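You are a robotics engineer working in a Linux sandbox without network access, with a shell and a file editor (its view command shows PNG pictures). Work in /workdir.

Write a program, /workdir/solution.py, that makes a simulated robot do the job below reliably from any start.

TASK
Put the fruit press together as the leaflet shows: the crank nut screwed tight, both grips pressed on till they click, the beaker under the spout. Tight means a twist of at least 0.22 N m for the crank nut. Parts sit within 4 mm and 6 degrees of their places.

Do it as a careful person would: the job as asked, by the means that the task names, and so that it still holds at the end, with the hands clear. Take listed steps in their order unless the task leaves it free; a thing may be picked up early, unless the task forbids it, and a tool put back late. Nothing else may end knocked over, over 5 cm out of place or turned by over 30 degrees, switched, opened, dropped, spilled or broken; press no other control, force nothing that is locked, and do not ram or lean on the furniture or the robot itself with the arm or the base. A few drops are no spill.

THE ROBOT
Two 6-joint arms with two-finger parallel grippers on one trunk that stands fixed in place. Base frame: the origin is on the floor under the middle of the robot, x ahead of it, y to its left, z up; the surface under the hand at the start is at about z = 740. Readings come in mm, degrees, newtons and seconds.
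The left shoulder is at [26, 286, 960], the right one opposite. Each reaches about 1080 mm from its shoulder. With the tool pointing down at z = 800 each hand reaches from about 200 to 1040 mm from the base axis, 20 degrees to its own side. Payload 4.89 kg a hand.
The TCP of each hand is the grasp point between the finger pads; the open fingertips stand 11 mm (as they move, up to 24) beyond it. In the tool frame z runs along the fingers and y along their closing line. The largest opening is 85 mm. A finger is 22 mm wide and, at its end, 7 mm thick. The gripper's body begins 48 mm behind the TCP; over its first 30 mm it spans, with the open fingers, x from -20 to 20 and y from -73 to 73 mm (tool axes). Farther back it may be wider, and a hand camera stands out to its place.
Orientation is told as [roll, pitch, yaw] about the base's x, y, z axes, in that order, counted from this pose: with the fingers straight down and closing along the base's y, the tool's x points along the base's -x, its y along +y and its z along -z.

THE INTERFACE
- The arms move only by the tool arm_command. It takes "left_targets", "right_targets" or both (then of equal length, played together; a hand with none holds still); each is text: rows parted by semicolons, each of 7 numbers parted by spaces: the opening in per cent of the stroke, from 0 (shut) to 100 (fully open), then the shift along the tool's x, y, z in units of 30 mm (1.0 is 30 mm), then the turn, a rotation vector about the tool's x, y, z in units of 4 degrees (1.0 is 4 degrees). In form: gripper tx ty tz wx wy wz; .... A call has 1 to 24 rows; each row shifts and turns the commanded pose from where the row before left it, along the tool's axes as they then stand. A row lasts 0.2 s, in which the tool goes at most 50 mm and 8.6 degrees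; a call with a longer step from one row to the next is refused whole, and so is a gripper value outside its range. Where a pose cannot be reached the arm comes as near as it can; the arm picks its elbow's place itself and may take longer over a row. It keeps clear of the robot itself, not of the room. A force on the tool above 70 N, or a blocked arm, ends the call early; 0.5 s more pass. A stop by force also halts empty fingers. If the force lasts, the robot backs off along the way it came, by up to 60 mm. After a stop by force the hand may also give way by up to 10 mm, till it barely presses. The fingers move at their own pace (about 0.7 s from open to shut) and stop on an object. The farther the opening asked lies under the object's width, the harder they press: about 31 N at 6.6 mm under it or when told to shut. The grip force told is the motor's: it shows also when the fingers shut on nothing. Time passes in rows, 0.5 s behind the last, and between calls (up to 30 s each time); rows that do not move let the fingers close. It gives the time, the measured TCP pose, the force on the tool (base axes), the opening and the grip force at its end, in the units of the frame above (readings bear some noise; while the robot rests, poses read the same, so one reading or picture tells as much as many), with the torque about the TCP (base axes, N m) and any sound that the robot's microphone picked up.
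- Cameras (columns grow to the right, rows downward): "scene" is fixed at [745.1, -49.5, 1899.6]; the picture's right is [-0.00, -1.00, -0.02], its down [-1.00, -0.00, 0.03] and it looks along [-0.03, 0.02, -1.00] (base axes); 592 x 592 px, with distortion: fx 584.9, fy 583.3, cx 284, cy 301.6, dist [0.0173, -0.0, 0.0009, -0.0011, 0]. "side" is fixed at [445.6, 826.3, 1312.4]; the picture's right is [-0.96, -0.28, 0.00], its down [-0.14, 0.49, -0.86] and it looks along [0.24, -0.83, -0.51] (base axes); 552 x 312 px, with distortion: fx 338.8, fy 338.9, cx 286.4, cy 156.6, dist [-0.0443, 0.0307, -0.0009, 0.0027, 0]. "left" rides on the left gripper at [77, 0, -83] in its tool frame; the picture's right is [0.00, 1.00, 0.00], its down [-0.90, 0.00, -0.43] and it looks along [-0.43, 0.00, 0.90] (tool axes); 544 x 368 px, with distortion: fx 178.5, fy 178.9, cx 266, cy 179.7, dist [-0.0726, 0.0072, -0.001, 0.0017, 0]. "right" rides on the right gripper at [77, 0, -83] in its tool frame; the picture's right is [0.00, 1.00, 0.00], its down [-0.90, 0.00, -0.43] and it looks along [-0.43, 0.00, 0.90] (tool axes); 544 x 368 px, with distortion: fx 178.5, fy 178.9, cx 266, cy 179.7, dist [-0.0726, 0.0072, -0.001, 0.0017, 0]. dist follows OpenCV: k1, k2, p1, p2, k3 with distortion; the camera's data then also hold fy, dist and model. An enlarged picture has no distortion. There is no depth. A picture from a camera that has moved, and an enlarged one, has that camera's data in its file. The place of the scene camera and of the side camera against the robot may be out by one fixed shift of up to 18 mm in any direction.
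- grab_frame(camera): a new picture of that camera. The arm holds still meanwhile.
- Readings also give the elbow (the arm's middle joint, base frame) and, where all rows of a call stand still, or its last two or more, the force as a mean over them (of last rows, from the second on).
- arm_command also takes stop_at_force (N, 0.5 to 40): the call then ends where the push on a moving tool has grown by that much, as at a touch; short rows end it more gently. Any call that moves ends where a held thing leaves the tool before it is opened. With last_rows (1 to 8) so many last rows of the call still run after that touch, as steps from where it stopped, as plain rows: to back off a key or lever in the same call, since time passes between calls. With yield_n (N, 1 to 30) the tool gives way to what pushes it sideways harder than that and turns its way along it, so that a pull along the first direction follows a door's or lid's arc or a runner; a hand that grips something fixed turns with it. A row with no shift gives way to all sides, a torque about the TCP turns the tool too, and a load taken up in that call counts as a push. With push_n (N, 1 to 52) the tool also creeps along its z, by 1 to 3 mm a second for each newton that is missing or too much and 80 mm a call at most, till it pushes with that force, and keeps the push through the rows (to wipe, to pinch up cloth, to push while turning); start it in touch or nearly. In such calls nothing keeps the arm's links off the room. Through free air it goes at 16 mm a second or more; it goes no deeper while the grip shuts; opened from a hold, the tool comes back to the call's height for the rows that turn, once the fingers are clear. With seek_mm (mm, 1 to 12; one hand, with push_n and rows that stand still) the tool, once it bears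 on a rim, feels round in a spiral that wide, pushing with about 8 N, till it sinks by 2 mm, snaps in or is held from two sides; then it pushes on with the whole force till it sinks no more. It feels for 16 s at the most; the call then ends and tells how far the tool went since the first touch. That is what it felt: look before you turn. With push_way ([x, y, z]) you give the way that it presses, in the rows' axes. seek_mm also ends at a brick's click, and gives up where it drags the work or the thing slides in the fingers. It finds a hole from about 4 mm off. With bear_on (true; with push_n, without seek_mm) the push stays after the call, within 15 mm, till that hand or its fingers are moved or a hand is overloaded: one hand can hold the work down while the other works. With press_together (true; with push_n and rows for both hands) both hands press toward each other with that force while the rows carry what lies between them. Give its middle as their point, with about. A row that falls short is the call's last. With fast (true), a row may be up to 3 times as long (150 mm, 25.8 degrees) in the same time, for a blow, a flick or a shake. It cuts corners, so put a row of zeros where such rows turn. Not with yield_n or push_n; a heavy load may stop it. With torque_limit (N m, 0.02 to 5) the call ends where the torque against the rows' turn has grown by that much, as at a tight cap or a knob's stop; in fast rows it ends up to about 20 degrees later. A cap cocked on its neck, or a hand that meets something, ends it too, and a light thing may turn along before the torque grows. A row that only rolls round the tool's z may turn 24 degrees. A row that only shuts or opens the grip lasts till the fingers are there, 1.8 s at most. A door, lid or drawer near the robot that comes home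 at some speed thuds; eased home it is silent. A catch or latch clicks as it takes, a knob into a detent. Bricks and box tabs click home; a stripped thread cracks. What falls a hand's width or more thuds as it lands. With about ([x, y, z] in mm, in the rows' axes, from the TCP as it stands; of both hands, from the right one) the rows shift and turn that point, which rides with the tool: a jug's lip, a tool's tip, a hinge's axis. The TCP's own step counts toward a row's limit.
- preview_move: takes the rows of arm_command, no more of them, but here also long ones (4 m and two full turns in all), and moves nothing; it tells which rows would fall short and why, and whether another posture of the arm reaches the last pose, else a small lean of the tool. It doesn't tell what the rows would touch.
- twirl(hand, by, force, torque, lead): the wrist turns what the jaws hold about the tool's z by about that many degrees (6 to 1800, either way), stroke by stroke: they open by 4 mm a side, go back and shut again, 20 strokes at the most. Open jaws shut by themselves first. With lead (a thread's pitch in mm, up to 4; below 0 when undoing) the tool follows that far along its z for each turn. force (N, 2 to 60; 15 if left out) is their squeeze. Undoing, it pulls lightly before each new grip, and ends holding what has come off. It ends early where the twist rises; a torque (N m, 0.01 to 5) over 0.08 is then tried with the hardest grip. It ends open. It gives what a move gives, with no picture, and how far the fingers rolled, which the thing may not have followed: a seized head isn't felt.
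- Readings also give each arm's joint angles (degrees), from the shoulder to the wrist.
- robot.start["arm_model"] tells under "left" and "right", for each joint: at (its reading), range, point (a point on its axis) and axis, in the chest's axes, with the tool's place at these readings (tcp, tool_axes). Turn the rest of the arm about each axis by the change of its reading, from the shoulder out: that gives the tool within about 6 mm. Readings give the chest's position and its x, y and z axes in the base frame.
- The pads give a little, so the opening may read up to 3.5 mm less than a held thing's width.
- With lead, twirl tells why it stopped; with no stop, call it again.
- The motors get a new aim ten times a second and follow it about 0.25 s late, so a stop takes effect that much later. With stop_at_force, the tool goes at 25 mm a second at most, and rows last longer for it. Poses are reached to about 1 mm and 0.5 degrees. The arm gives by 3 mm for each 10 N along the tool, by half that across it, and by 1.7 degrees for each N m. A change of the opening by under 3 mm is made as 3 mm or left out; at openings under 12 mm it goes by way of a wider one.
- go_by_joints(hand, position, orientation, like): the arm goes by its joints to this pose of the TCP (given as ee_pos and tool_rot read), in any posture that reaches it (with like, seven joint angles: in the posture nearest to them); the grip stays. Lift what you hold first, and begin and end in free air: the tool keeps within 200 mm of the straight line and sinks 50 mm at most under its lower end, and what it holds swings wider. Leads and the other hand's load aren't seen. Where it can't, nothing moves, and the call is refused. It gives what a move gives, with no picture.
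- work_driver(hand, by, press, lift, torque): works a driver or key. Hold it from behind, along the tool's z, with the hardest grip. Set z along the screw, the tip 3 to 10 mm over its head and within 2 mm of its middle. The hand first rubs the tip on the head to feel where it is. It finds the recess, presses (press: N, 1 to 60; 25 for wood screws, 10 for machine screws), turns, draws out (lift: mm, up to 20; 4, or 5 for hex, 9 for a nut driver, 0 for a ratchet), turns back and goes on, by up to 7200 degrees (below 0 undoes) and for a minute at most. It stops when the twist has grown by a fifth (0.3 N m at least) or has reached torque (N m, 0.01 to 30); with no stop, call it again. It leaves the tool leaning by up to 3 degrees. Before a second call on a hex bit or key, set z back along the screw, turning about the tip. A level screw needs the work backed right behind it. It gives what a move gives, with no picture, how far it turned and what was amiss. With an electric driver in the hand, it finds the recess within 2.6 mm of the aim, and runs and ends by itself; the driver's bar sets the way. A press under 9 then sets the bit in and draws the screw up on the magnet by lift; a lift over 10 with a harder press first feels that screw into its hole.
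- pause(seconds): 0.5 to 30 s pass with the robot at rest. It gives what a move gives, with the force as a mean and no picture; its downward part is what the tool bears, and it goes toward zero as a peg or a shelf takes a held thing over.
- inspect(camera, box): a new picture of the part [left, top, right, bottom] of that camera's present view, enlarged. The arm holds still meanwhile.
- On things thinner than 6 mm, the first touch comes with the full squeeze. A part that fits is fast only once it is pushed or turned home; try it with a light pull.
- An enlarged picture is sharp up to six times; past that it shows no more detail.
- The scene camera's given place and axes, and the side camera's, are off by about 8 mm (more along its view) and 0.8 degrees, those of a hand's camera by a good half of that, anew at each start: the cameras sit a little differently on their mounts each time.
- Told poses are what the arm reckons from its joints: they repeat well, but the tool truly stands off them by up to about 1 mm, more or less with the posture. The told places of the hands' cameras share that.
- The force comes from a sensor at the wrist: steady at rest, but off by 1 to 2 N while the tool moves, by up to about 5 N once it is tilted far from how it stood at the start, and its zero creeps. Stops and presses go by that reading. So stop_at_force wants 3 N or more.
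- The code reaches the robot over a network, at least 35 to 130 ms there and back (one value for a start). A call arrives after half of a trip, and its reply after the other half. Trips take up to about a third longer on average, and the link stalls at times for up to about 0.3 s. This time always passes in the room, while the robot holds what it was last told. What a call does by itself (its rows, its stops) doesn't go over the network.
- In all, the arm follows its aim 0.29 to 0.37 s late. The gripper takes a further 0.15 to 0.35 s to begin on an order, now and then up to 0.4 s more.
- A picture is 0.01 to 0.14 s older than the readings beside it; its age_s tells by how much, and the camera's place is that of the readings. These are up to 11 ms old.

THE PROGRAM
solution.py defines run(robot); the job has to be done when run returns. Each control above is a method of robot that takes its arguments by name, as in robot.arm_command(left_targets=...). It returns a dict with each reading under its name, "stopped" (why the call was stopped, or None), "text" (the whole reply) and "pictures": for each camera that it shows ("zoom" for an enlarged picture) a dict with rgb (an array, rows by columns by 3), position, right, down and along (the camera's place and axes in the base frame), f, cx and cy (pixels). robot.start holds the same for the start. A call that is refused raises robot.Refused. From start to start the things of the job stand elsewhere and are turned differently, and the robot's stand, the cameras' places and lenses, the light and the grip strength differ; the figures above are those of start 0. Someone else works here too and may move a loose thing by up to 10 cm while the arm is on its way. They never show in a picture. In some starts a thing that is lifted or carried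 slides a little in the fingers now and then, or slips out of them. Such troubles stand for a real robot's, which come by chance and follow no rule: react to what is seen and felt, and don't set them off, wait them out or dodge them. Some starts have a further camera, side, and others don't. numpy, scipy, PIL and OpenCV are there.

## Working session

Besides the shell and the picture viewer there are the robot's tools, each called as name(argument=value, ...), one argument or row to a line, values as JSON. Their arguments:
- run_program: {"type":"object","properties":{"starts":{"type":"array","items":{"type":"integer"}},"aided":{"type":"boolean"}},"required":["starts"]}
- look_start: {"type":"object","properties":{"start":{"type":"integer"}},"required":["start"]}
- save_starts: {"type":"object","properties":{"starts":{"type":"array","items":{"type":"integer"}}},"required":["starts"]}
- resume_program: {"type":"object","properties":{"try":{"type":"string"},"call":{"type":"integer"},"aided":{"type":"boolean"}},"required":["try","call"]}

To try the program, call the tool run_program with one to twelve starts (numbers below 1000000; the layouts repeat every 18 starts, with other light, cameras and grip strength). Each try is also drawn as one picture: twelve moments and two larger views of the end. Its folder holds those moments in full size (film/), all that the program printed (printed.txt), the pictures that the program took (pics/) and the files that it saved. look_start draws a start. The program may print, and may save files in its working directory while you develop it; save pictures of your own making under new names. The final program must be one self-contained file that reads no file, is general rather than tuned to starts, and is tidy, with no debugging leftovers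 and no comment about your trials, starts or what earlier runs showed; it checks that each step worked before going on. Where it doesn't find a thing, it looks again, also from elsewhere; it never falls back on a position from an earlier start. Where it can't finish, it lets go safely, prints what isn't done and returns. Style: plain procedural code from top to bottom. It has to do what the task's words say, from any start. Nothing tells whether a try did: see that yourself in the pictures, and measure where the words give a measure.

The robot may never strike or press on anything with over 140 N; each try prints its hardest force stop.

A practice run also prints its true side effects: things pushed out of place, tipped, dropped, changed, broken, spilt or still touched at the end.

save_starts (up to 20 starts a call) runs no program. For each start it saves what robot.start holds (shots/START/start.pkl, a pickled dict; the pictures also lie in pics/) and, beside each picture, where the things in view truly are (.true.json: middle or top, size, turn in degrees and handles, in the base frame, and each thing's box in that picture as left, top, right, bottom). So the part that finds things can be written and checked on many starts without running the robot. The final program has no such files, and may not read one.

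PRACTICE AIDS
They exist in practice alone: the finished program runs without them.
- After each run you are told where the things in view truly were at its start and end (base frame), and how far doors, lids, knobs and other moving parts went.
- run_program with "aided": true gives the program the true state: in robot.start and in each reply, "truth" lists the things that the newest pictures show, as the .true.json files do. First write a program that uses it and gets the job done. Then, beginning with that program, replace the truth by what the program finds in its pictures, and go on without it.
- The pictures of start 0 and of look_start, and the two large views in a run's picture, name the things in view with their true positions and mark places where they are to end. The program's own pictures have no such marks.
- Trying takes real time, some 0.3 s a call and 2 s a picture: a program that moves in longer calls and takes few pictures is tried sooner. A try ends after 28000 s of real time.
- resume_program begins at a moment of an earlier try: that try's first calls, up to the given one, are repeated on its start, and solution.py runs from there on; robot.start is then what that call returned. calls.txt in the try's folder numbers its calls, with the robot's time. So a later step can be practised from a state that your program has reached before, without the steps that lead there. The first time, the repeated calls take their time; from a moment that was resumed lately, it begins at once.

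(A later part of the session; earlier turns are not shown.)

```bash
cd /workdir; cat src/60_shapes.py src/65_search.py
```

```text
# ---------------------------------------------------------------- the parts, each in its own frame with z along its axis

HOME = np.eye(4)
FLOOR, SOCKET_TOP, SOCKET_RADIUS, SPINDLE_TOP, RING_PLACE, PIN_PLACE = 66.0, 84.0, 65.0, 213.0, 130.0, 52.0


def turned_part(profile, solids, rings=()):
    return shape_of(np.vstack([lathe(profile)] + [ring(*r) for r in rings]), solids)


def press_shape():
    decagon = np.array([apply(turn(Z, 18 + 36 * k), X)[:2] for k in range(10)]) / np.cos(np.radians(18))
    foot = np.array([[-75, -80], [72, -80], [162, -28], [162, 28], [72, 80], [-75, 80]], float)
    outline = [lathe([(0, FLOOR), (91.2, FLOOR), (91.2, 78), (86, 78), (86, FLOOR)]), prism(56.5 * decagon, 0, FLOOR, sides=False),
               prism(foot, 0, 5.5, sides=False), lathe([(7, FLOOR), (7, 122)]), ring(3.75, SPINDLE_TOP, pitch=1.5)]
    outline += [placed_outline(turn(Z, 36 * k) @ shift(SOCKET_RADIUS, 0, 0), prism(rectangle(8.3, 17.9), FLOOR, SOCKET_TOP, sides=False)) for k in range(10)]
    outline += [placed_outline(shift(RING_PLACE, 0, 0), ring(r, z)) for r, z in ((26, 9.7), (23.2, 9))]
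    solids = [tube(HOME, 91.5, 58, FLOOR), tube(HOME, 91.5, FLOOR, 78, 86), tube(HOME, 75, FLOOR, SOCKET_TOP, 57), tube(HOME, 7, FLOOR, SPINDLE_TOP),
              box(shift(-1.5, 0, 3), [73.5, 80, 3]), box(shift(116, 0, 3), [46, 28, 3]), tube(shift(RING_PLACE, 0, 0), 26, 6, 10, 23),
              box(shift(102, 0, 66), [12, 4.5, 4.5]), box(shift(117, 0, 62), [4.5, 4.5, 7])]
    for side in (-1, 1):
        solids += [box(shift(117, 54 * side, 3) @ turn(Z, -30 * side) @ shift(0, -24 * side, 0), [52, 24, 3])]
        solids += [tube(shift(x, 55 * side, 0), 10, 6, 58) for x in (-42, 42)]
    return shape_of(np.vstack(outline), solids)


def board_shape():
    outline, solids = [prism(rectangle(175, 430), -12, 0, 12, sides=False)], [box(shift(0, 0, -6), [175, 430, 6])]
    for x, y in itertools.product((-140, -68), range(142, 400, 62)):
        outline += [placed_outline(shift(x, y, 0), prism(rectangle(a, b), 0, 16, 7, sides=False)) for a, b in ((11, 21.5), (7, 17.5))]
        solids += [box(shift(x + side, y, 8), [2.5, 21.5, 8]) for side in (-8.5, 8.5)] + [box(shift(x, y + side, 8), [11, 2.5, 8]) for side in (-19, 19)]
    return shape_of(np.vstack(outline), solids)


def stave_shape():
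    ends, flanks = (prism(rectangle(15.3, 4.8), -54.8, 54.8, pitch) for pitch in (3, 6))
    return shape_of(np.vstack([ends[ends[:, 5] == 0], flanks[flanks[:, 5] > 0]]), [box(HOME, [15.5, 5, 55])])


def crank_shape():
    outline, solids = [lathe([(0, 0), (16, 0), (16, 26), (7, 26), (7, 24)])], [tube(HOME, 16, 0, 26, 7), box(shift(0, 0, 9), [PIN_PLACE, 5, 5])]
    for T in (HOME, turn(Z, 180)):
        pin = T @ shift(PIN_PLACE, 0, 0)
        outline += [placed_outline(pin, lathe([(0, 4), (11, 4), (11, 14), (0, 14)])), placed_outline(pin, ring(2.8, 26))]
        outline += [placed_outline(T, edge_rows([16, 5 * side, z], [42, 5 * side, z], Y * side, Z * np.sign(z - 9), 4)) for side in (-1, 1) for z in (4, 14)]
        solids += [tube(pin, 11, 4, 14), tube(pin, 4, 14, 26)]
    return shape_of(np.vstack(outline), solids)


PRESS, BOARD = press_shape(), board_shape()
BOARD_UNDER_PRESS = turn(Z, 180) @ shift(-50, 0, 0)
SHAPES = {
    "disc": turned_part([(0, 0), (54, 0), (54, 6), (16, 6), (16, 20), (9.5, 20), (7.5, 18)], [tube(HOME, 54, 0, 6, 7.5), tube(HOME, 16, 6, 20, 7.5)],
                        [(r, 6) for r in (23.2, 24.8, 32.2, 33.8, 40.2, 41.8, 48.2, 49.8)]),
    "plate": turned_part([(0, 0), (54, 0), (54, 8), (21, 8), (21, 26), (9.5, 26), (7.5, 24)], [tube(HOME, 54, 0, 8, 7.5), tube(HOME, 21, 8, 26, 7.5)]),
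    "block": turned_part([(0, 0), (24, 0), (24, 36), (9.7, 36), (7.7, 34)], [tube(HOME, 24, 0, 36, 7.5)], [(7.7, 34)]),
    "stave": stave_shape(),
    "hoop": turned_part([(74, 0), (77.3, 0), (77.3, 19), (64, 19), (64, 15)], [tube(HOME, 77.3, 0, 19, 73), tube(HOME, 77.3, 15, 19, 64)]),
    "washer": turned_part([(0, 0), (20, 0), (20, 10), (9.7, 10), (7.7, 8)], [tube(HOME, 20, 0, 10, 7.5)], [(7.7, 8)]),
    "crank": crank_shape(),
    "grip": shape_of(np.vstack([lathe([(0, 0), (10, 0), (10, 11.5), (11.6, 26), (10.4, 34), (4, 38.5), (0, 38.5)], 3), ring(4, 0, (0, -1), (0, -1))]),
                     [tube(HOME, 10, 0, 16, 4), tube(HOME, 11.4, 16, 33), tube(HOME, 7, 33, 38.5)]),
    "beaker": turned_part([(0, 0), (22, 0), (22.5, 40), (20.3, 40), (19.5, 3), (0, 3)], [tube(HOME, 22.3, 0, 40, 20), tube(HOME, 22, 0, 3)]),
}
COUNTS = {"disc": 1, "plate": 1, "block": 2, "stave": 10, "hoop": 1, "washer": 1, "crank": 1, "grip": 2, "beaker": 1}


# ---------------------------------------------------------------- searching pictures for shapes

UPRIGHT = (0.02, 0.02, 0.02, 1e5, 1e5, 0.02)
LEAST_SUPPORT = 0.3
ROD = shape_of(edge_rows(-16 * Z, 16 * Z, X, -X, 4), [])


def rate(shape, poses, views, count):
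    """For many poses at once, how well count pieces of the shape's outline match the edges of the views."""
    poses, total, weight = poses.astype(np.float32), np.zeros(len(poses)), np.full(len(poses), 0.7 * count)
    middles = poses[:, :3, 3].copy()
    for view in views if len(poses) else []:
        size, back = np.array(view.rgb.shape[1::-1]), view.back.astype(np.float32)
        seen = np.abs(project(view, middles) - size / 2) - size / 2 < 0.5 * shape.reach / pixel_size(view, middles[0])
        which = np.flatnonzero(seen[:, 0] & seen[:, 1])
        if len(which) == 0:
            continue
        C = back[:3] @ poses[which]
        eye = -np.einsum("nji,nj->ni", C[:, :, :3], C[:, :, 3])
        rows = shape.outline[:4 * count].astype(np.float32)

        def facing(eyes):
            return np.logical_or(*(eyes @ rows[:, k:k + 3].T > (rows[:, k:k + 3] * rows[:, :3]).sum(1) for k in (6, 9)))

        rows = rows[facing(eye[::len(eye) // 12 + 1]).any(0)][:count]
        side = (C[:, :, 1] * eye[:, :1] - C[:, :, 0] * eye[:, 1:2]) / (np.hypot(eye[:, :1], eye[:, 1:2]) + 1)
        C = np.concatenate([C, side[:, :, None]], 2).transpose(1, 0, 2)
        p, d = C @ np.c_[rows[:, :3], 1 + 0 * rows[:, 0], rows[:, 12]].T, C @ np.c_[rows[:, 3:6], 0 * rows[:, 0], rows[:, 13]].T
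        x, y = p[0] / p[2], p[1] / p[2]
        bins = (cv2.phase(y * d[2] - d[1], d[0] - x * d[2]) * (BINS / np.pi) + 0.5).astype(np.int32) % BINS
        column, row = ((float(view.f) / 2 * v + float(c + 0.5) / 2).astype(np.int32) for v, c in zip((x, y), view.centre))
        counted = facing(eye) & (column > 0) & (column < size[0] // 2) & (row > 0) & (row < size[1] // 2)
        pull = study(view).pull
        pull = pull.take((bins * pull.shape[1] + row) * pull.shape[2] + column, mode="clip")
        counted &= pull > -128
        total[which] += (pull * counted).sum(1)
        weight[which] += counted.sum(1)
    return total / weight / 100


def best_of(shape, poses, views, count, keep):
    scores = np.concatenate([rate(shape, poses[i:i + 8000], views, count) for i in range(0, len(poses), 8000)])
    return poses[np.argsort(-scores)[:keep]]


def distinct(shape, poses, keep, spacing):
    """Numbers of the first poses that differ from all before them."""
    marks = np.concatenate([poses[:, :3, 3], np.einsum("nij,j,nkj->nik", poses[:, :3, :3], shape.half, poses[:, :3, :3]).reshape(-1, 9)], 1)
    chosen, left = [], np.arange(len(poses))
    while len(left) and len(chosen) < keep:
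        chosen.append(left[0])
        left = left[np.linalg.norm(marks[left] - marks[left[0]], axis=1) > spacing]
    return chosen


def jiggle(shape, poses, views, sizes, tries=40):
    """Improve each pose by trying small random changes; the best ones come first."""
    random = np.random.default_rng(1)
    for size in sizes:
        steps = random.normal(size=(tries, 6)) * size * np.r_[1, 1, 1, 57.3 / np.hypot(np.roll(shape.half, 1), np.roll(shape.half, 2))]
        steps = np.array([shift(shape.middle) @ twist(v) @ shift(-shape.middle) for v in steps * (np.arange(tries) > 0)[:, None]])
        options = poses[:, None] @ steps
        scores = rate(shape, options.reshape(-1, 4, 4), views, 60).reshape(len(poses), tries)
        poses = options[np.arange(len(poses)), scores.argmax(1)][np.argsort(-scores.max(1))]
    return poses


def spread_over(places, orientations):
    poses = np.tile(np.array(orientations, np.float32), (len(places), 1, 1, 1))
    poses[:, :, :3, 3] += places[:, None]
    return poses.reshape(-1, 4, 4)


def level_grid(low, high, pitch, z):
    return np.stack(np.meshgrid(np.arange(low[0], high[0], pitch), np.arange(low[1], high[1], pitch), [z], indexing="ij"), -1).reshape(-1, 3)


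def find_bench(views, rough):
    """The press, and the board that it stands on."""
    places = level_grid(rough - 130, rough + 130, 3, TABLE_TOP + 12)
    poses = best_of(PRESS, best_of(PRESS, spread_over(places, [turn(Z, 180)]), views, 60, 400), views, 400, 3)
    T = best_of(PRESS, spread_over(poses[:, :3, 3], [turn(Z, yaw) for yaw in range(162, 198, 2)]), views, 400, 1)[0].astype(float)
    T = refine(PRESS, T, views, stiffness=UPRIGHT)
    T = best_of(BOARD, np.array([T @ turn(Z, yaw) @ BOARD_UNDER_PRESS for yaw in range(0, 360, 36)]), views, 400, 1)[0] @ inv(BOARD_UNDER_PRESS)
    state.press = refine(PRESS, T, views, stiffness=UPRIGHT)
    state.board = refine(BOARD, state.press @ BOARD_UNDER_PRESS, views, moved(PRESS.solids, state.press), stiffness=UPRIGHT)
    return support(PRESS, state.press, views)


def ground(points):
    """Height of the board, or of the table beside it, under the points."""
    local = apply(inv(state.board), points)
    return state.board[2, 3] - 12.0 * np.any(np.abs(local[..., :2]) > BOARD.solids[0].half[:2], axis=-1)


def resting_poses(kind, places):
    """Ways in which a part may rest at the places: on level ground, or tipped over the board's edge."""
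    shape = SHAPES[kind]
    level = [HOME]
    if kind == "crank":
        level = [turn(Z, yaw) for yaw in range(0, 180, 10)]
    if kind == "grip":
        level += [turn(Z, yaw) @ turn(Y, 87) @ shift(0, 0, -19) for yaw in range(0, 360, 18)]
    rim = places[np.ptp(ground(places[:, None] + 0.9 * shape.half[0] * np.array([X, Y, -X, -Y])), axis=1) > 0]
    tipped = [turn(axis, angle * 12 / shape.half[0]) for axis in (X, Y, -X, -Y) for angle in (30, 45, 60)] if len(level) == 1 else []
    for T in level:
        yield spread_over(places - apply(T, shape.skin)[:, 2].min() * Z, [T])
    for T in tipped if len(rim) else []:
        points = rim[:, None] + apply(T, shape.skin[::len(shape.skin) // 60])
        yield spread_over(rim + (ground(points) - points[..., 2]).max(1)[:, None] * Z, [T])


def straight_edges(view):
    """End points of the long straight edges of a view that nothing has claimed."""
    found, least = [], 20 * view.scale
    for k in range(BINS):
        off_angle = (view.angles - k * np.pi / BINS + np.pi / 2) % np.pi - np.pi / 2
        members = np.flatnonzero((np.abs(off_angle) < np.pi / BINS) & ~view.claimed)
        links = cKDTree(view.edges[members]).query_pairs(4.5, output_type="ndarray")
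        sideways = ((view.edges[members[links[:, 0]]] - view.edges[members[links[:, 1]]]) * view.normals[members[links[:, 0]]]).sum(1)
        links = links[np.abs(sideways) < 0.8]
        label = sparse.csgraph.connected_components(sparse.coo_matrix((np.ones(len(links)), links.T), shape=(len(members),) * 2), directed=False)[1]
        for group in np.flatnonzero(np.bincount(label) > 0.5 * least):
            own = members[label == group]
            middle = view.edges[own].mean(0)
            _, spread, (along, _) = np.linalg.svd(view.edges[own] - middle, full_matrices=False)
            ends = (view.edges[own] - middle) @ along
            if np.ptp(ends) > least and spread[1] < 0.9 * np.sqrt(len(own)) and abs(np.median(off_angle[own])) < 0.56 * np.pi / BINS:
                found.append(middle + np.outer([ends.min(), ends.max()], along))
    return np.reshape(found, (-1, 2, 2))


def edges_in_space(views, solids):
    """End points of straight edges that two views agree on and that stand clear of the solids."""
    sights, found = [unit(rays(view, straight_edges(view))) for view in views], [np.zeros((0, 2, 3))]
    planes = [unit(np.cross(d[:, 0], d[:, 1])) for d in sights]
    middles = [at_height(view, np.array(view.rgb.shape[1::-1]) / 2, TABLE_TOP + 30) for view in views]
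    for i, j in itertools.combinations(range(len(views)), 2):
        if np.linalg.norm(middles[i] - middles[j]) > 230:
            continue
        ends = []
        for a, b in ((i, j), (j, i)):
            depth = (planes[b] @ (views[b].eye - views[a].eye))[None, :, None] / (np.einsum("aek,bk->abe", sights[a], planes[b]) + 1e-9)
            ends.append(views[a].eye + depth[..., None] * sights[a][:, None])
        ends = np.concatenate([ends[0], ends[1].transpose(1, 0, 2, 3)], 2)[np.abs(planes[i] @ planes[j].T) < 0.98]
        ends = ends[np.all(np.abs(ends[..., 2] - TABLE_TOP - 68) < 70, 1)]
        along = unit(ends[:, 1] - ends[:, 0])
        t = np.einsum("nek,nk->ne", ends - ends[:, :1], along)
        overlap = np.minimum(t[:, 1], t[:, 2:].max(1)) - np.maximum(0, t[:, 2:].min(1))
        good = (np.ptp(t, axis=1) < 122) & (overlap > np.maximum(18, 0.3 * np.ptp(t, axis=1)))
        found.append((ends[:, :1] + along[:, None] * np.stack([t.min(1), t.max(1)], 1)[:, :, None])[good])
    found = np.vstack(found)
    return found[distance(solids, found.mean(1)) > 3]


def grounded(poses):
    """Poses of staves, the steep ones slid along their length till they stand on the ground; and how high each one floats."""
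    corners = np.einsum("...ij,kj->...ki", poses[..., :3, :], np.array(list(itertools.product((-15, 15), (-5, 5), (-55, 55), (1,))), float))
    height, steep = (corners[..., 2] - ground(corners)).min(-1), np.abs(poses[..., 2, 2]) > 0.6
    poses[steep, :3, 3] -= poses[steep, :3, 2] * (height[steep] / poses[steep, 2, 2])[:, None]
    return poses, np.where(steep, 0, height)


def stave_guesses(views, solids, inside):
    """For each clear straight edge in space, the best way for it to be a long edge of a stave."""
    ends = edges_in_space(views, solids)
    ends = ends[inside(ends.mean(1), 40)]
    if len(ends) == 0:
        return np.zeros((0, 4, 4))
    poses, lengths = frame(ends.mean(1), ends[:, 1] - ends[:, 0]), np.linalg.norm(ends[:, 1] - ends[:, 0], axis=1)
    order = np.argsort(-rate(ROD, poses, views, 8) * np.sqrt(lengths))[:2000]
    order = order[distinct(ROD, poses[order], 160, 9)]
    rolls = np.array([turn(Z, roll) @ shift(15.3, 4.8 * side, 0) for roll in range(0, 360, 15) for side in (-1, 1)])
    slides = np.array([[shift(0, 0, k * (110 - length) / 4) for k in range(-2, 3)] for length in lengths[order]])
    options = (poses[order, None, None] @ slides[:, :, None] @ rolls).reshape(len(order), -1, 4, 4)
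    for count, variants in ((40, [shift(0, 0, z) for z in range(-24, 25, 3)]), (90, [HOME])):
        options, height = grounded(options)
        scores, possible = np.full(height.shape, -1.0), (height > -6) & (height < 36)
        scores[possible] = rate(SHAPES["stave"], options[possible], views, count)
        options = options[np.arange(len(order)), scores.argmax(1), None] @ np.array(variants)
    return options[np.argsort(-scores.max(1)), 0]


def guesses(kind, views, solids, places, inside):
    shape = SHAPES[kind]
    if kind == "stave":
        poses, keep = stave_guesses(views, solids, inside), 36
    else:
        poses, keep = np.vstack([best_of(shape, poses, views, 12, 400) for poses in resting_poses(kind, places)]), 3 + 2 * COUNTS[kind]
        poses = best_of(shape, poses, views, 60, 1000)
    if len(poses):
        poses = jiggle(shape, poses[distinct(shape, poses, 3 * keep, 7)], views, (2.0, 1.2))
        poses = poses[distinct(shape, poses, keep, 6)]
    return [T.astype(float) for T in poses]


def solids_of(parts):
    return [s for part in parts for s in moved(SHAPES[part.kind].solids, part.pose)]


def could_lie(part, solids):
    """Whether a part neither sticks in the solids nor floats above them."""
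    points = apply(part.pose, SHAPES[part.kind].skin)
    gaps = np.minimum(distance(near(solids, part.pose[:3, 3], 120), points), points[:, 2] - state.board[2, 3] + 12)
    return gaps.min() > -3.2 and (points[:, 2] - ground(points)).min() < 34


def find_parts(views, wanted, known, earlier, centre, radius):
    """The wanted numbers of parts of each kind, as far as they show within a radius of a centre."""
    def inside(points, spare=0.0):
        local = apply(inv(state.board), points)
        return (np.linalg.norm((points - centre)[..., :2], axis=-1) < radius + spare) & np.all(np.abs(local[..., :2]) < [218, 560], axis=-1)

    for view in map(study, views):
        view.claimed = ~inside(at_height(view, view.edges, TABLE_TOP + 12), 1e3)
    solids, found = moved(PRESS.solids, state.press) + moved(BOARD.solids, state.board) + solids_of(known), []
    for shape, T in [(PRESS, state.press), (BOARD, state.board)] + [(SHAPES[part.kind], part.pose) for part in known]:
        support(shape, T, views, solids, claim=True)
    places = level_grid(centre - radius, centre + radius, 4, 0)
    places = places[inside(places)]
    places[:, 2] = ground(places)
    rounds = [([], 0.5), ([kind for kind in wanted if kind != "stave"], 0.42), (["stave"], 0.5), (["stave"], LEAST_SUPPORT)]
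    options = [Record(kind=part.kind, pose=part.pose, fresh=True) for part in earlier]
    for kinds, least in rounds:
        kinds = [kind for kind in kinds if sum(part.kind == kind for part in found) < wanted.get(kind, 0)]
        for view in views if kinds else []:
            map_edges(view)
        options += [Record(kind=kind, pose=T, fresh=True) for kind in kinds for T in guesses(kind, views, solids, places, inside)]
        while True:
            options = [part for part in options if sum(other.kind == part.kind for other in found) < wanted.get(part.kind, 0)]
            for part in options:
                if part.fresh:
                    part.pose = refine(SHAPES[part.kind], part.pose, views, solids)
                    part.score, part.fresh = support(SHAPES[part.kind], part.pose, views, solids), False
            options = [part for part in options if part.score > 0.12 and could_lie(part, solids) and inside(part.pose[:3, 3])]
            best = max(options, key=lambda part: part.score, default=None)
            if best is None or best.score < least:
                break
            support(SHAPES[best.kind], best.pose, views, solids, claim=True)
            found, solids = found + [best], solids + solids_of([best])
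            options = [part for part in options if part is not best and could_lie(part, solids)]
            for part in options:
                if np.linalg.norm(part.pose[:3, 3] - best.pose[:3, 3]) < 130:
                    part.score = support(SHAPES[part.kind], part.pose, views, solids)
    return found
```

```bash
cd /workdir; cat src/70_grasps.py src/75_track.py
```

```text
# ---------------------------------------------------------------- choosing grasps
# A grasp is a tool pose in the part's own frame, with the width between the fingers and a cost.

RELEASE, STANDOFF, HANDOVER_COST = 10.0, 100.0, 5.0


def grasp(tip, approach, closing, size, cost=0.0, direct=True):
    pose = frame(np.asarray(tip, float), approach, np.cross(closing, approach)) @ shift(0, 0, -finger_tip(size))
    return Record(pose=pose, size=size, cost=cost, direct=direct)


def round_grasp(size, low, tilt=0.0, cost=0.0):
    """Across an upright round body, the tool tilted with its camera side down, the fingers reaching down to low."""
    return grasp([-0.17 * tilt, 0, low + 11 * np.sin(np.radians(tilt))], apply(turn(Y, tilt), -Z), -Y, size, cost)


def end_grasp(lean, depth):
    """Across the thickness of a stave, at its end."""
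    return grasp([0, 0, 55 - depth], apply(turn(Y, lean), -Z), Y, 10, (24 - depth) / 8 + abs(lean) / 10)


def stave_grasps():
    """Across the thickness and across the width, all round the stave. Only those near its end can set it in a socket."""
    found = [end_grasp(lean, depth) for lean in (0, -15, 15, -35, 35) for depth in (24, 16)]
    found += [grasp([0, 0, 33], apply(turn(X, lean), -Z), X, 31, 3 + abs(lean) / 10) for lean in (0, -20, 20, -40, 40)]
    for z, lean in itertools.product((0, 12, 24, 36, 46, 53), (0, -20, 20, -40, 40)):
        cost = abs(lean) / 30 + (max(z - 15, 0) / 18) ** 2
        corner = 11 * np.sin(np.radians(abs(lean)))
        found += [grasp([0, corner - past, z], apply(turn(X, lean), -Y), X, 31, cost + more, False) for past, more in ((8, 0), (3.5, 0.5), (1.5, 2), (0, 4), (-1.3, 7))]
        found += [grasp([corner - past, 0, z], apply(turn(Y, lean), -X), Y, 10, cost + more, False) for past, more in ((8, 0), (-3, 1))]
    return found


def with_rolls(grasps):
    return grasps + [Record(**{**vars(g), "pose": g.pose @ turn(Z, 180)}) for g in grasps]


ALL_ROUND = np.array([turn(Z, yaw) for yaw in range(0, 360, 15)])
STAVE_TURNS = np.array([HOME, turn(X, 180), turn(Y, 180), turn(Z, 180)])
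GRASPS = {
    "disc": [round_grasp(32, 8.5, 35)],
    "plate": [round_grasp(42, 11, 35)],
    "block": [round_grasp(48, 18), round_grasp(48, 14, 35, 1), round_grasp(48, 25, 0, 2)],
    "stave": with_rolls(stave_grasps()),
    "hoop": with_rolls([grasp([0, 70.2, 9], -Z, Y, 14)]),
    "washer": [round_grasp(40, 2), round_grasp(40, 4, 0, 2), round_grasp(40, 2, 20, 2)],
    "crank": [round_grasp(32, 16)],
    "grip": with_rolls([grasp([-1.7, 0, 16.2], -X - Z, -Y, 23)]) + [round_grasp(23, 15, 0, 1)],
    "beaker": [round_grasp(45, 18, 20), round_grasp(45, 16, 35, 1), round_grasp(45, 24, 10, 2)],
}
TAKINGS = [[end_grasp(side * lean, 24).pose for side in (-1, 1) if lean or side > 0] for lean in (0, 15, 35)]


def symmetries(kind):
    return STAVE_TURNS if kind == "stave" else ALL_ROUND


def gripper_balls(opening, backs=(0,)):
    """The gripper as balls, at several distances back along its way in."""
    balls = np.vstack([finger_balls(opening), hand_balls(opening)])
    return np.vstack([balls - [0, 0, back, 0] for back in backs])


def clearances(tools, balls, solids):
    """For each tool pose, the gap between the balls and the solids, and their height over the ground."""
    points = apply(tools, balls[:, :3])
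    close = near(solids, tools[:, :3, 3].mean(0), 260)
    low = points[..., 2] - balls[:, 3] < max([s.pose[2, 3] + np.abs(s.pose[2, :3]) @ s.half for s in close], default=0) + 12
    gaps = np.full(low.shape, 12.0)
    gaps[low] = distance(close, points[low]) - np.broadcast_to(balls[:, 3], low.shape)[low]
    return np.minimum(gaps.min(1), 12), (points[..., 2] - balls[:, 3] - ground(points)).min(1)


def raised_obstacles(*skip):
    """The obstacles without the board's slab, which counts as ground."""
    return [s for s in obstacles(*skip) if s.half[:2].min() < 170 or s.half[2] > 10]


def arm_is_clear(hand, T, solids):
    q = joints_for(hand, T)
    if q is None:
        return False
    links = link_balls(hand, q)
    return min(gap_to(solids, links[8:]), gap_to(TRUNK, body_balls(hand, q, 50)[4:]) - 15) > 10


def deliveries(hand, in_hand, size, step):
    """Ways to set a held part in its place, best first: the poses that the part goes through, and a cost."""
    solids, found = obstacles(), []
    places = step.place @ symmetries(step.kind)
    places = places[(places @ inv(in_hand))[:, 2, 2] < -0.5]
    for way in step.ways if len(places) else []:
        gaps = np.minimum(*clearances(way[-1] @ places @ inv(in_hand), gripper_balls(size + RELEASE, (0, 30)), solids))
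        for place, gap in zip(places[gaps > step.least_gap], gaps[gaps > step.least_gap]):
            poses = np.array(way) @ place
            if all(arm_is_clear(hand, T, solids) for T in poses @ inv(in_hand)):
                q = joints_for(hand, poses[-1] @ inv(in_hand))
                strain = effort(hand, q) / 90 + abs(q[5]) / 60 + abs(q[4] - 90) / 20 + abs(q[3] - 95) / 40 + 30 / q[2]
                found.append(Record(place=place, poses=poses, cost=strain - min(gap, 8)))
        if found:
            break
    return sorted(found, key=lambda way: way.cost)


def takings(taker, step):
    """The straightest grasps at a stave's end with which a hand can set it in its socket."""
    for group in TAKINGS:
        found = [S @ G for G in group if deliveries(taker, inv(G), 10, step) for S in STAVE_TURNS]
        if found:
            return found
    return []


def meeting(giver, in_hand, size, grasps):
    """Where the other hand can take over a held stave by its end: the giver's tool pose and the taker's grasp, or None."""
    taker, solids, options = OTHER[giver], obstacles(), []
    for G in grasps:
        gap = gap_between(gripper_balls(size + 12, (0, 30)), placed_balls(in_hand @ G, gripper_balls(30, (0, 40))))
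        pointing = (in_hand @ G)[:3, 2]
        if gap < 5:
            continue
        level = frame(0 * Z, Y if giver == "right" else -Y, -Z) @ inv(frame(0 * Z, Z - pointing, Z + pointing + 0.01 * X))
        for pitch, yaw, roll in itertools.product((0, -30, 30, -60), (0, -25, 25), (0, -20, 20)):
            R = turn(Z, yaw) @ turn(X, roll) @ turn(Y, pitch) @ level
            for rank, spot in enumerate(((-90, -200, 180), (-90, 200, 220), (-110, 0, 300))):
                T = shift(state.press[:3, 3] + spot - apply(R, in_hand[:3, 3])) @ R
                qs = joints_for(giver, T), joints_for(taker, T @ in_hand @ G)
                if qs[0] is not None and qs[1] is not None:
                    strain = sum(np.abs(q[3:] - [95, 90, 0]) ** 2 @ [0.5, 1, 0.15] for q in qs) / 1500
                    options.append((strain + 2 * rank - min(gap, 25) / 4, T, G, qs))
    for _, T, G, qs in sorted(options, key=lambda option: option[0])[:25]:
        bodies = [body_balls(hand, q, 35) for hand, q in zip((giver, taker), qs)]
        starts = (giver, T @ shift(0, 0, -60)), (taker, T @ in_hand @ G @ shift(0, 0, -55))
        if gap_between(bodies[0][:24], bodies[1]) > 25 and gap_between(bodies[0], bodies[1][:24]) > 25:
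            if min(gap_to(solids, body[8:]) for body in bodies) > 20 and all(arm_is_clear(hand, start, solids) for hand, start in starts):
                return T, G
    return None


def burden(part):
    """How much of the other loose parts lies over a part."""
    points = apply(part.pose, SHAPES[part.kind].skin[::3])
    others = near(solids_of(other for other in state.loose if other is not part), part.pose[:3, 3], 90)
    return np.mean(np.any([distance(others, points + rise * Z) < -1.5 for rise in (6, 14, 25, 40)], axis=0))


def clear_grasps(part, solids):
    """The grasps of a part that the hand has room for: hand, grasp, tool pose, opening and cost."""
    own, found = solids_of([part]), []
    grasps = [(g, part.pose @ S @ g.pose) for g in GRASPS[part.kind] for S in symmetries(part.kind)]
    for size in {g.size for g, _ in grasps}:
        group = [(g, T) for g, T in grasps if g.size == size and T[2, 2] < -0.55]
        heights = clearances(np.array([T for _, T in group]), finger_balls(size), [])[1] if group else []
        group = [option for option, height in zip(group, heights) if height > 0.5]
        for spare in (14, 9, 5):
            if not group:
                break
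            tools = np.array([T for _, T in group])
            gaps, heights = clearances(tools, gripper_balls(size + spare, (0, 25, 55, 90)), solids)
            gaps = np.minimum(gaps, clearances(tools, hand_balls(size + spare), own)[0])
            for (g, T), gap, height in zip(group, gaps, heights):
                if gap > 0.3 and height > 0.3:
                    cost = g.cost + 6 / (0.3 + min(gap, 6)) + 6 / (spare / 2 - 1) + slope(-T[:3, 2]) / 25
                    found += [Record(hand=hand, part=part, grasp=g, tool=T, opening=size + spare, cost=cost + far_side(hand, T)) for hand in HANDS]
            group = [option for option, gap, height in zip(group, gaps, heights) if gap < 5 or height <= 0.3]
    return found


def best_pickup(part, step):
    """The best of the clear grasps that an arm reaches and can finish the step from, by itself or by handing over."""
    def least_cost(way):
        return way.cost + HANDOVER_COST * (not way.grasp.direct)

    solids, direct, passable, best = raised_obstacles(part), {}, {}, None
    grasps = {hand: takings(OTHER[hand], step) if part.kind == "stave" else [] for hand in HANDS}
    for way in sorted(clear_grasps(part, solids), key=least_cost):
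        hand, g, key = way.hand, way.grasp, (way.hand, id(way.grasp))
        if best is not None and least_cost(way) > best.cost - 0.4:
            break
        if not all(arm_is_clear(hand, T, solids) for T in (way.tool, way.tool @ shift(0, 0, -STANDOFF), shift(0, 0, 125) @ way.tool)):
            continue
        if key not in direct:
            direct[key] = g.direct and bool(deliveries(hand, inv(g.pose), g.size, step))
        way.direct = direct[key]
        way.cost += abs(joints_for(hand, way.tool)[5]) / 150 + HANDOVER_COST * (not way.direct)
        if best is None or way.cost < best.cost:
            if not way.direct and key not in passable:
                passable[key] = meeting(hand, inv(g.pose), g.size, grasps[hand]) is not None
            best = way if way.direct or passable[key] else best
    return best


def far_side(hand, T):
    """The cost of reaching across to the other arm's side."""
    return max(0.0, (T[1, 3] - state.press[1, 3]) * (1 if hand == "right" else -1) + 60) / 40


def urgency(part):
    """Leaning staves go before standing ones, and these before the lying ones, from the top of a heap down."""
    lean = min(slope(part.pose[:3, 2]), slope(-part.pose[:3, 2]))
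    if part.kind != "stave":
        return -part.setbacks
    height = part.pose[2, 3] - state.board[2, 3]
    return (3 if 4 < lean < 60 else 2 if lean <= 4 else height / 30) - 3 * (burden(part) > 0) - 1.5 * part.setbacks


def choose(step, parts):
    """The best way to pick up one of the parts, or None."""
    best = None
    for rank, part in sorted(((urgency(part), part) for part in parts), key=lambda entry: -entry[0]):
        if best is not None and best.cost < 3 + HANDOVER_COST * (part.kind == "stave") - 5 * rank:
            break
        way = best_pickup(part, step)
        if way is not None:
            way.cost -= 5 * rank
            best = way if best is None or way.cost < best.cost else best
    return best


def slide_plans(part):
    """Ways to slide a boxed-in stave to where the fingers fit round it, best first: its level frame at the start, squared up, and at the end."""
    centre, solids = part.pose[:3, 3], raised_obstacles(part)
    grid = level_grid(centre - 280, centre + 280, 2, centre[2])
    free = np.min([distance(near(solids, centre, 330), grid + rise * Z) for rise in (-1, 8)], axis=0).reshape(int(np.sqrt(len(grid))), -1)

    def gap(poses, points):
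        cells = (apply(poses, points)[..., :2] - grid[0, :2]) / 2
        return ndimage.map_coordinates(free, np.moveaxis(cells, -1, 0), order=1, mode="nearest").min(-1)

    def overhang(poses):
        return (np.abs(apply(inv(state.board) @ poses, np.array([-20 * X, 20 * X]))[..., :2]) - BOARD.solids[0].half[:2]).max((-1, -2))

    rim, finger = (prism(rectangle(*half), 0, 0, 4, sides=False)[:, :3] for half in ((55, 15.5), (11, 6.5)))
    fingers = np.vstack([finger + 26.5 * Y, finger - 26.5 * Y])
    start, lengths, options = frame(centre, Z, part.pose[:3, 2]), np.arange(0, 201, 5), []
    least, outmost = min(gap(start[None], rim)[0], 0.5) - 0.5, max(overhang(start[None])[0] + 1, -4)
    for aside, angle in itertools.product((0, -3, 3, -6, 6), range(-15, 16, 3)):
        squared = start @ shift(0, aside, 0) @ turn(Z, angle)
        for direction in [squared[:3, 0], -squared[:3, 0]] + list((state.board @ ALL_ROUND[::2])[:, :3, 0]):
            poses = spread_over(np.outer(lengths, direction), [squared]).astype(float)
            passage = np.minimum.accumulate(np.where(overhang(poses) < outmost, gap(poses, rim), -9))
            room_at_end = np.max([np.minimum(gap(poses, fingers + along * X), 6) - abs(along) / 15 for along in (-36, -24, 0, 24, 36)], axis=0)
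            costs = np.where((passage > least) & (room_at_end > 2), lengths / 40 + abs(angle) / 10 + abs(aside) / 6 - np.minimum(passage, 4) - room_at_end, np.inf)
            options.append((costs.min(), [start, squared, poses[costs.argmin()]]))
    return [way for cost, way in sorted(options, key=lambda option: option[0]) if np.isfinite(cost)]


# ---------------------------------------------------------------- keeping track of things

def middle_of(part):
    return apply(part.pose, SHAPES[part.kind].middle)


def nearer_hand(point):
    return "left" if point[1] > state.press[1, 3] else "right"


def spot_press(camera):
    """Rough middle of the press, from one wide picture."""
    middle = np.array([620.0, 50.0, TABLE_TOP + 40])
    views = look(camera, middle, -Z, 560, 400) if camera in HANDS else [snap(camera, middle, 600)]
    poses = spread_over(level_grid((300, -400), (1000, 500), 4, TABLE_TOP + 12), [turn(Z, 180)])
    return best_of(PRESS, best_of(PRESS, poses, views, 80, 1500), views, 500, 1)[0, :3, 3].astype(float)


def calibration_views(hand, centre):
    """Views of the press and the leaflet with the hand turned many ways."""
    side, views = 1 if hand == "left" else -1, []
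    for lean, azimuth, reach, rolls in ((38, 0, 300, (0, 30, -30)), (35, -70, 420, (70, 40)), (30, 60, 330, (-60, -30)),
                                        (10, 0, 330, (-100, -70, -40)), (15, 0, 360, (100, 70, 40))):
        views += look(hand, centre + [70, 40, 60], downward(lean, side * azimuth), reach, 140, rolls=side * np.array(rolls))
    return views


def bench_views(hand, centre, start):
    """Views of the hand's half of the bench."""
    side = 1 if hand == "left" else -1
    tiles = ((20, 130), (20, 410), (-180, 410), (-180, 130))
    return [view for x, y in tiles for view in look_around(hand, centre + [x, side * y, 30], 370, 150, start=start)]


def overhead_views(centre):
    return [snap("scene", centre + [x, y, 10], 190) for x in (-160, 20) for y in (-420, -140, 140, 420)]


def survey():
    """Find how the cameras sit, and where the press and the parts are."""
    for hand in HANDS:
        park(hand)
    for camera in ("scene", "left", "right"):
        centre = spot_press(camera)
        state.furniture = [box(shift(centre - 50 * X), [220, 640, 115]), tube(shift(centre), 100, 0, 220), box(shift(centre + 330 * X), [170, 640, 290])]
        views = []
        for hand in HANDS:
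            views += calibration_views(hand, centre) + bench_views(hand, centre, 0)
            park(hand)
        views += overhead_views(centre)
        doubt = calibrate(views)
        score = find_bench(views, centre)
        log("bench", camera, centre, doubt, score, len(views), state.press[:3, 3], heading(state.press[:3, 0]))  #D
        if score > 0.35:
            break
    else:
        raise Setback("the press is not to be seen")
    leaflet = box(state.board @ shift(177, 100, 0) @ turn(Y, 30) @ shift(40, 0, 170), [40, 260, 175])
    state.furniture = moved(PRESS.solids, state.press) + moved(BOARD.solids, state.board) + [leaflet, box(state.board @ shift(440, 0, 200), [100, 700, 260])]
    update(views, state.board[:3, 3], 700)


def update(views, centre, radius):
    """Renew the list of loose parts within a radius of a centre, and take in any missing ones that show there."""
    inside = [part for part in state.loose if np.linalg.norm((middle_of(part) - centre)[:2]) < radius]
    outside = [part for part in state.loose if not any(part is other for other in inside)]
    elsewhere = outside + state.fitted + [held for held in state.held.values() if held]
    wanted = {kind: count - sum(part.kind == kind for part in elsewhere) for kind, count in COUNTS.items()}
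    found = find_parts(views, {kind: count for kind, count in wanted.items() if count > 0}, outside + state.fitted, inside, centre, radius + 25)
    for part in found:
        part.setbacks = max([old.setbacks for old in inside if old.kind == part.kind and np.linalg.norm(middle_of(old) - middle_of(part)) < 20], default=0)
    state.loose = outside + found
    log("update", centre, radius, len(views), len(inside), brief(found))  #D


def search(kind):
    """Look for lost parts of a kind: round where one was last seen, then all over the bench from new sides."""
    state.searches += 1
    start, centre = 47.0 * state.searches, state.press[:3, 3]
    if state.lost_at is not None:
        spot, state.lost_at = np.r_[state.lost_at[:2], centre[2] + 20], None
        update(look_around(nearer_hand(spot), spot, 370, 180, count=4, start=start), spot, 160)
        if any(part.kind == kind for part in state.loose):
            return
    views = []
    for hand in HANDS:
        views += bench_views(hand, centre, start)
        park(hand)
    update(views + overhead_views(centre), state.board[:3, 3], 700)


def anchored(camera, point, radius):
    """An enlarged picture whose place is set against the press, as that shows from the same spot."""
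    view = snap(camera, point, radius)
    try:
        wide = snap(camera, apply(state.press, [20, 0, 60]), 125)
    except Setback:
        return view
    solids = solids_of(state.fitted)
    seen = refine(PRESS, state.press, [wide], solids, reaches=(2.5, 2, 1.5, 1, 1, 0.7), stiffness=(3, 3, 3, 1e7, 1e7, 1e7))
    offset, score = state.press[:3, 3] - seen[:3, 3], support(PRESS, seen, [wide], solids)
    if score < 0.35 or np.linalg.norm(offset) > 2: log("  anchor", camera, offset, round(score, 2))  #D
    if score > 0.2 and np.linalg.norm(offset) < 4:
        view.told = shift(offset) @ view.told
    return seat(view)


def take_post(watcher, point, across, lean=60):
    """Bring the empty hand to where its camera sees a point, as nearly along a direction as may be. Returns whether it got there."""
    natural = -50 if watcher == "left" else 50
    options = [(azimuth, tilt) for azimuth in natural + np.arange(-60, 61, 15) for tilt in (lean, lean - 18)]
    options.sort(key=lambda o: abs(o[0] - natural) / 100 + abs(o[1] - lean) / 50 - abs(apply(turn(Z, o[0]), X) @ across))
    for (azimuth, tilt), reach in itertools.product(options, (250, 320)):
        T = viewpoint(watcher, point, downward(tilt, azimuth), reach, rolls=range(-180, 180, 45), margin=30.0)
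        if T is not None:
            travel(watcher, T)
            return True
    return False


def measure_held(hand, views):
    """Find from the views how the held part sits in the fingers, which it may have slid in."""
    held = state.held[hand]
    shape, tool, solids = SHAPES[held.kind], state.aim[hand], solids_of(state.fitted)
    pad, stiffness = finger_tip(held.size) - 10, (0.02,) * 5 + (0.02 if held.kind == "crank" else 1e8,)
    turns = np.array([shift(0, 0, pad) @ turn(Y, angle) @ shift(0, 0, -pad) for angle in np.arange(-30, 30.1, 1.5)])
    slides = spread_over(level_grid((-12, -12), (13, 19), 1.5, 0)[:, [0, 2, 1]], turns)
    poses = best_of(shape, best_of(shape, tool @ slides @ held.pose, views, 24, 600), views, 120, 600)
    options = [refine(shape, T, views, solids, reaches=(3, 2, 1.5, 1, 1, 0.7), stiffness=stiffness) for T in [tool @ held.pose] + list(poses[distinct(shape, poses, 3, 5)])]
    scores = [support(shape, T, views, solids) - 0.03 * (k > 0) for k, T in enumerate(options)]
    seen = options[int(np.argmax(scores))]
    log("  held", hand, held.kind, np.round(scores, 2), untwist(shift(0, 0, -pad) @ inv(tool) @ seen @ inv(held.pose) @ shift(0, 0, pad)))  #D
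    show("held", views, [(shape, seen)], solids)  #D
    if max(scores) > 0.2:
        held.pose = inv(tool) @ seen
    return max(scores) > 0.2


def sight_part(kind, pose, cameras):
    """Where a part that should be at a pose on the press shows in the cameras, and how well."""
    shape, solids, views = SHAPES[kind], moved(PRESS.solids, state.press) + solids_of(state.fitted), []
    for camera in cameras:
        try:
            views.append(anchored(camera, apply(pose, shape.middle), 1.1 * np.linalg.norm(shape.half) + 15))
        except Setback:
            pass
    spins = [turn(Z, yaw) for yaw in range(0, 180 if kind == "crank" else 1, 3)]
    poses = best_of(shape, np.array([shift(0, 0, rise) @ pose @ spin for rise in np.arange(-6, 25, 1.0) for spin in spins]), views, 200, 1)
    options = [refine(shape, T, views, solids, stiffness=(2,) * 6) for T in (pose, poses[0])]
    scores = [support(shape, T, views, solids) for T in options]
    seen = options[int(scores[1] > scores[0] + 0.03)]
    log("  sight", kind, np.round(scores, 2), untwist(inv(pose) @ seen))  #D
    show("sight", views, [(shape, seen)], solids)  #D
    return seen, max(scores)
```

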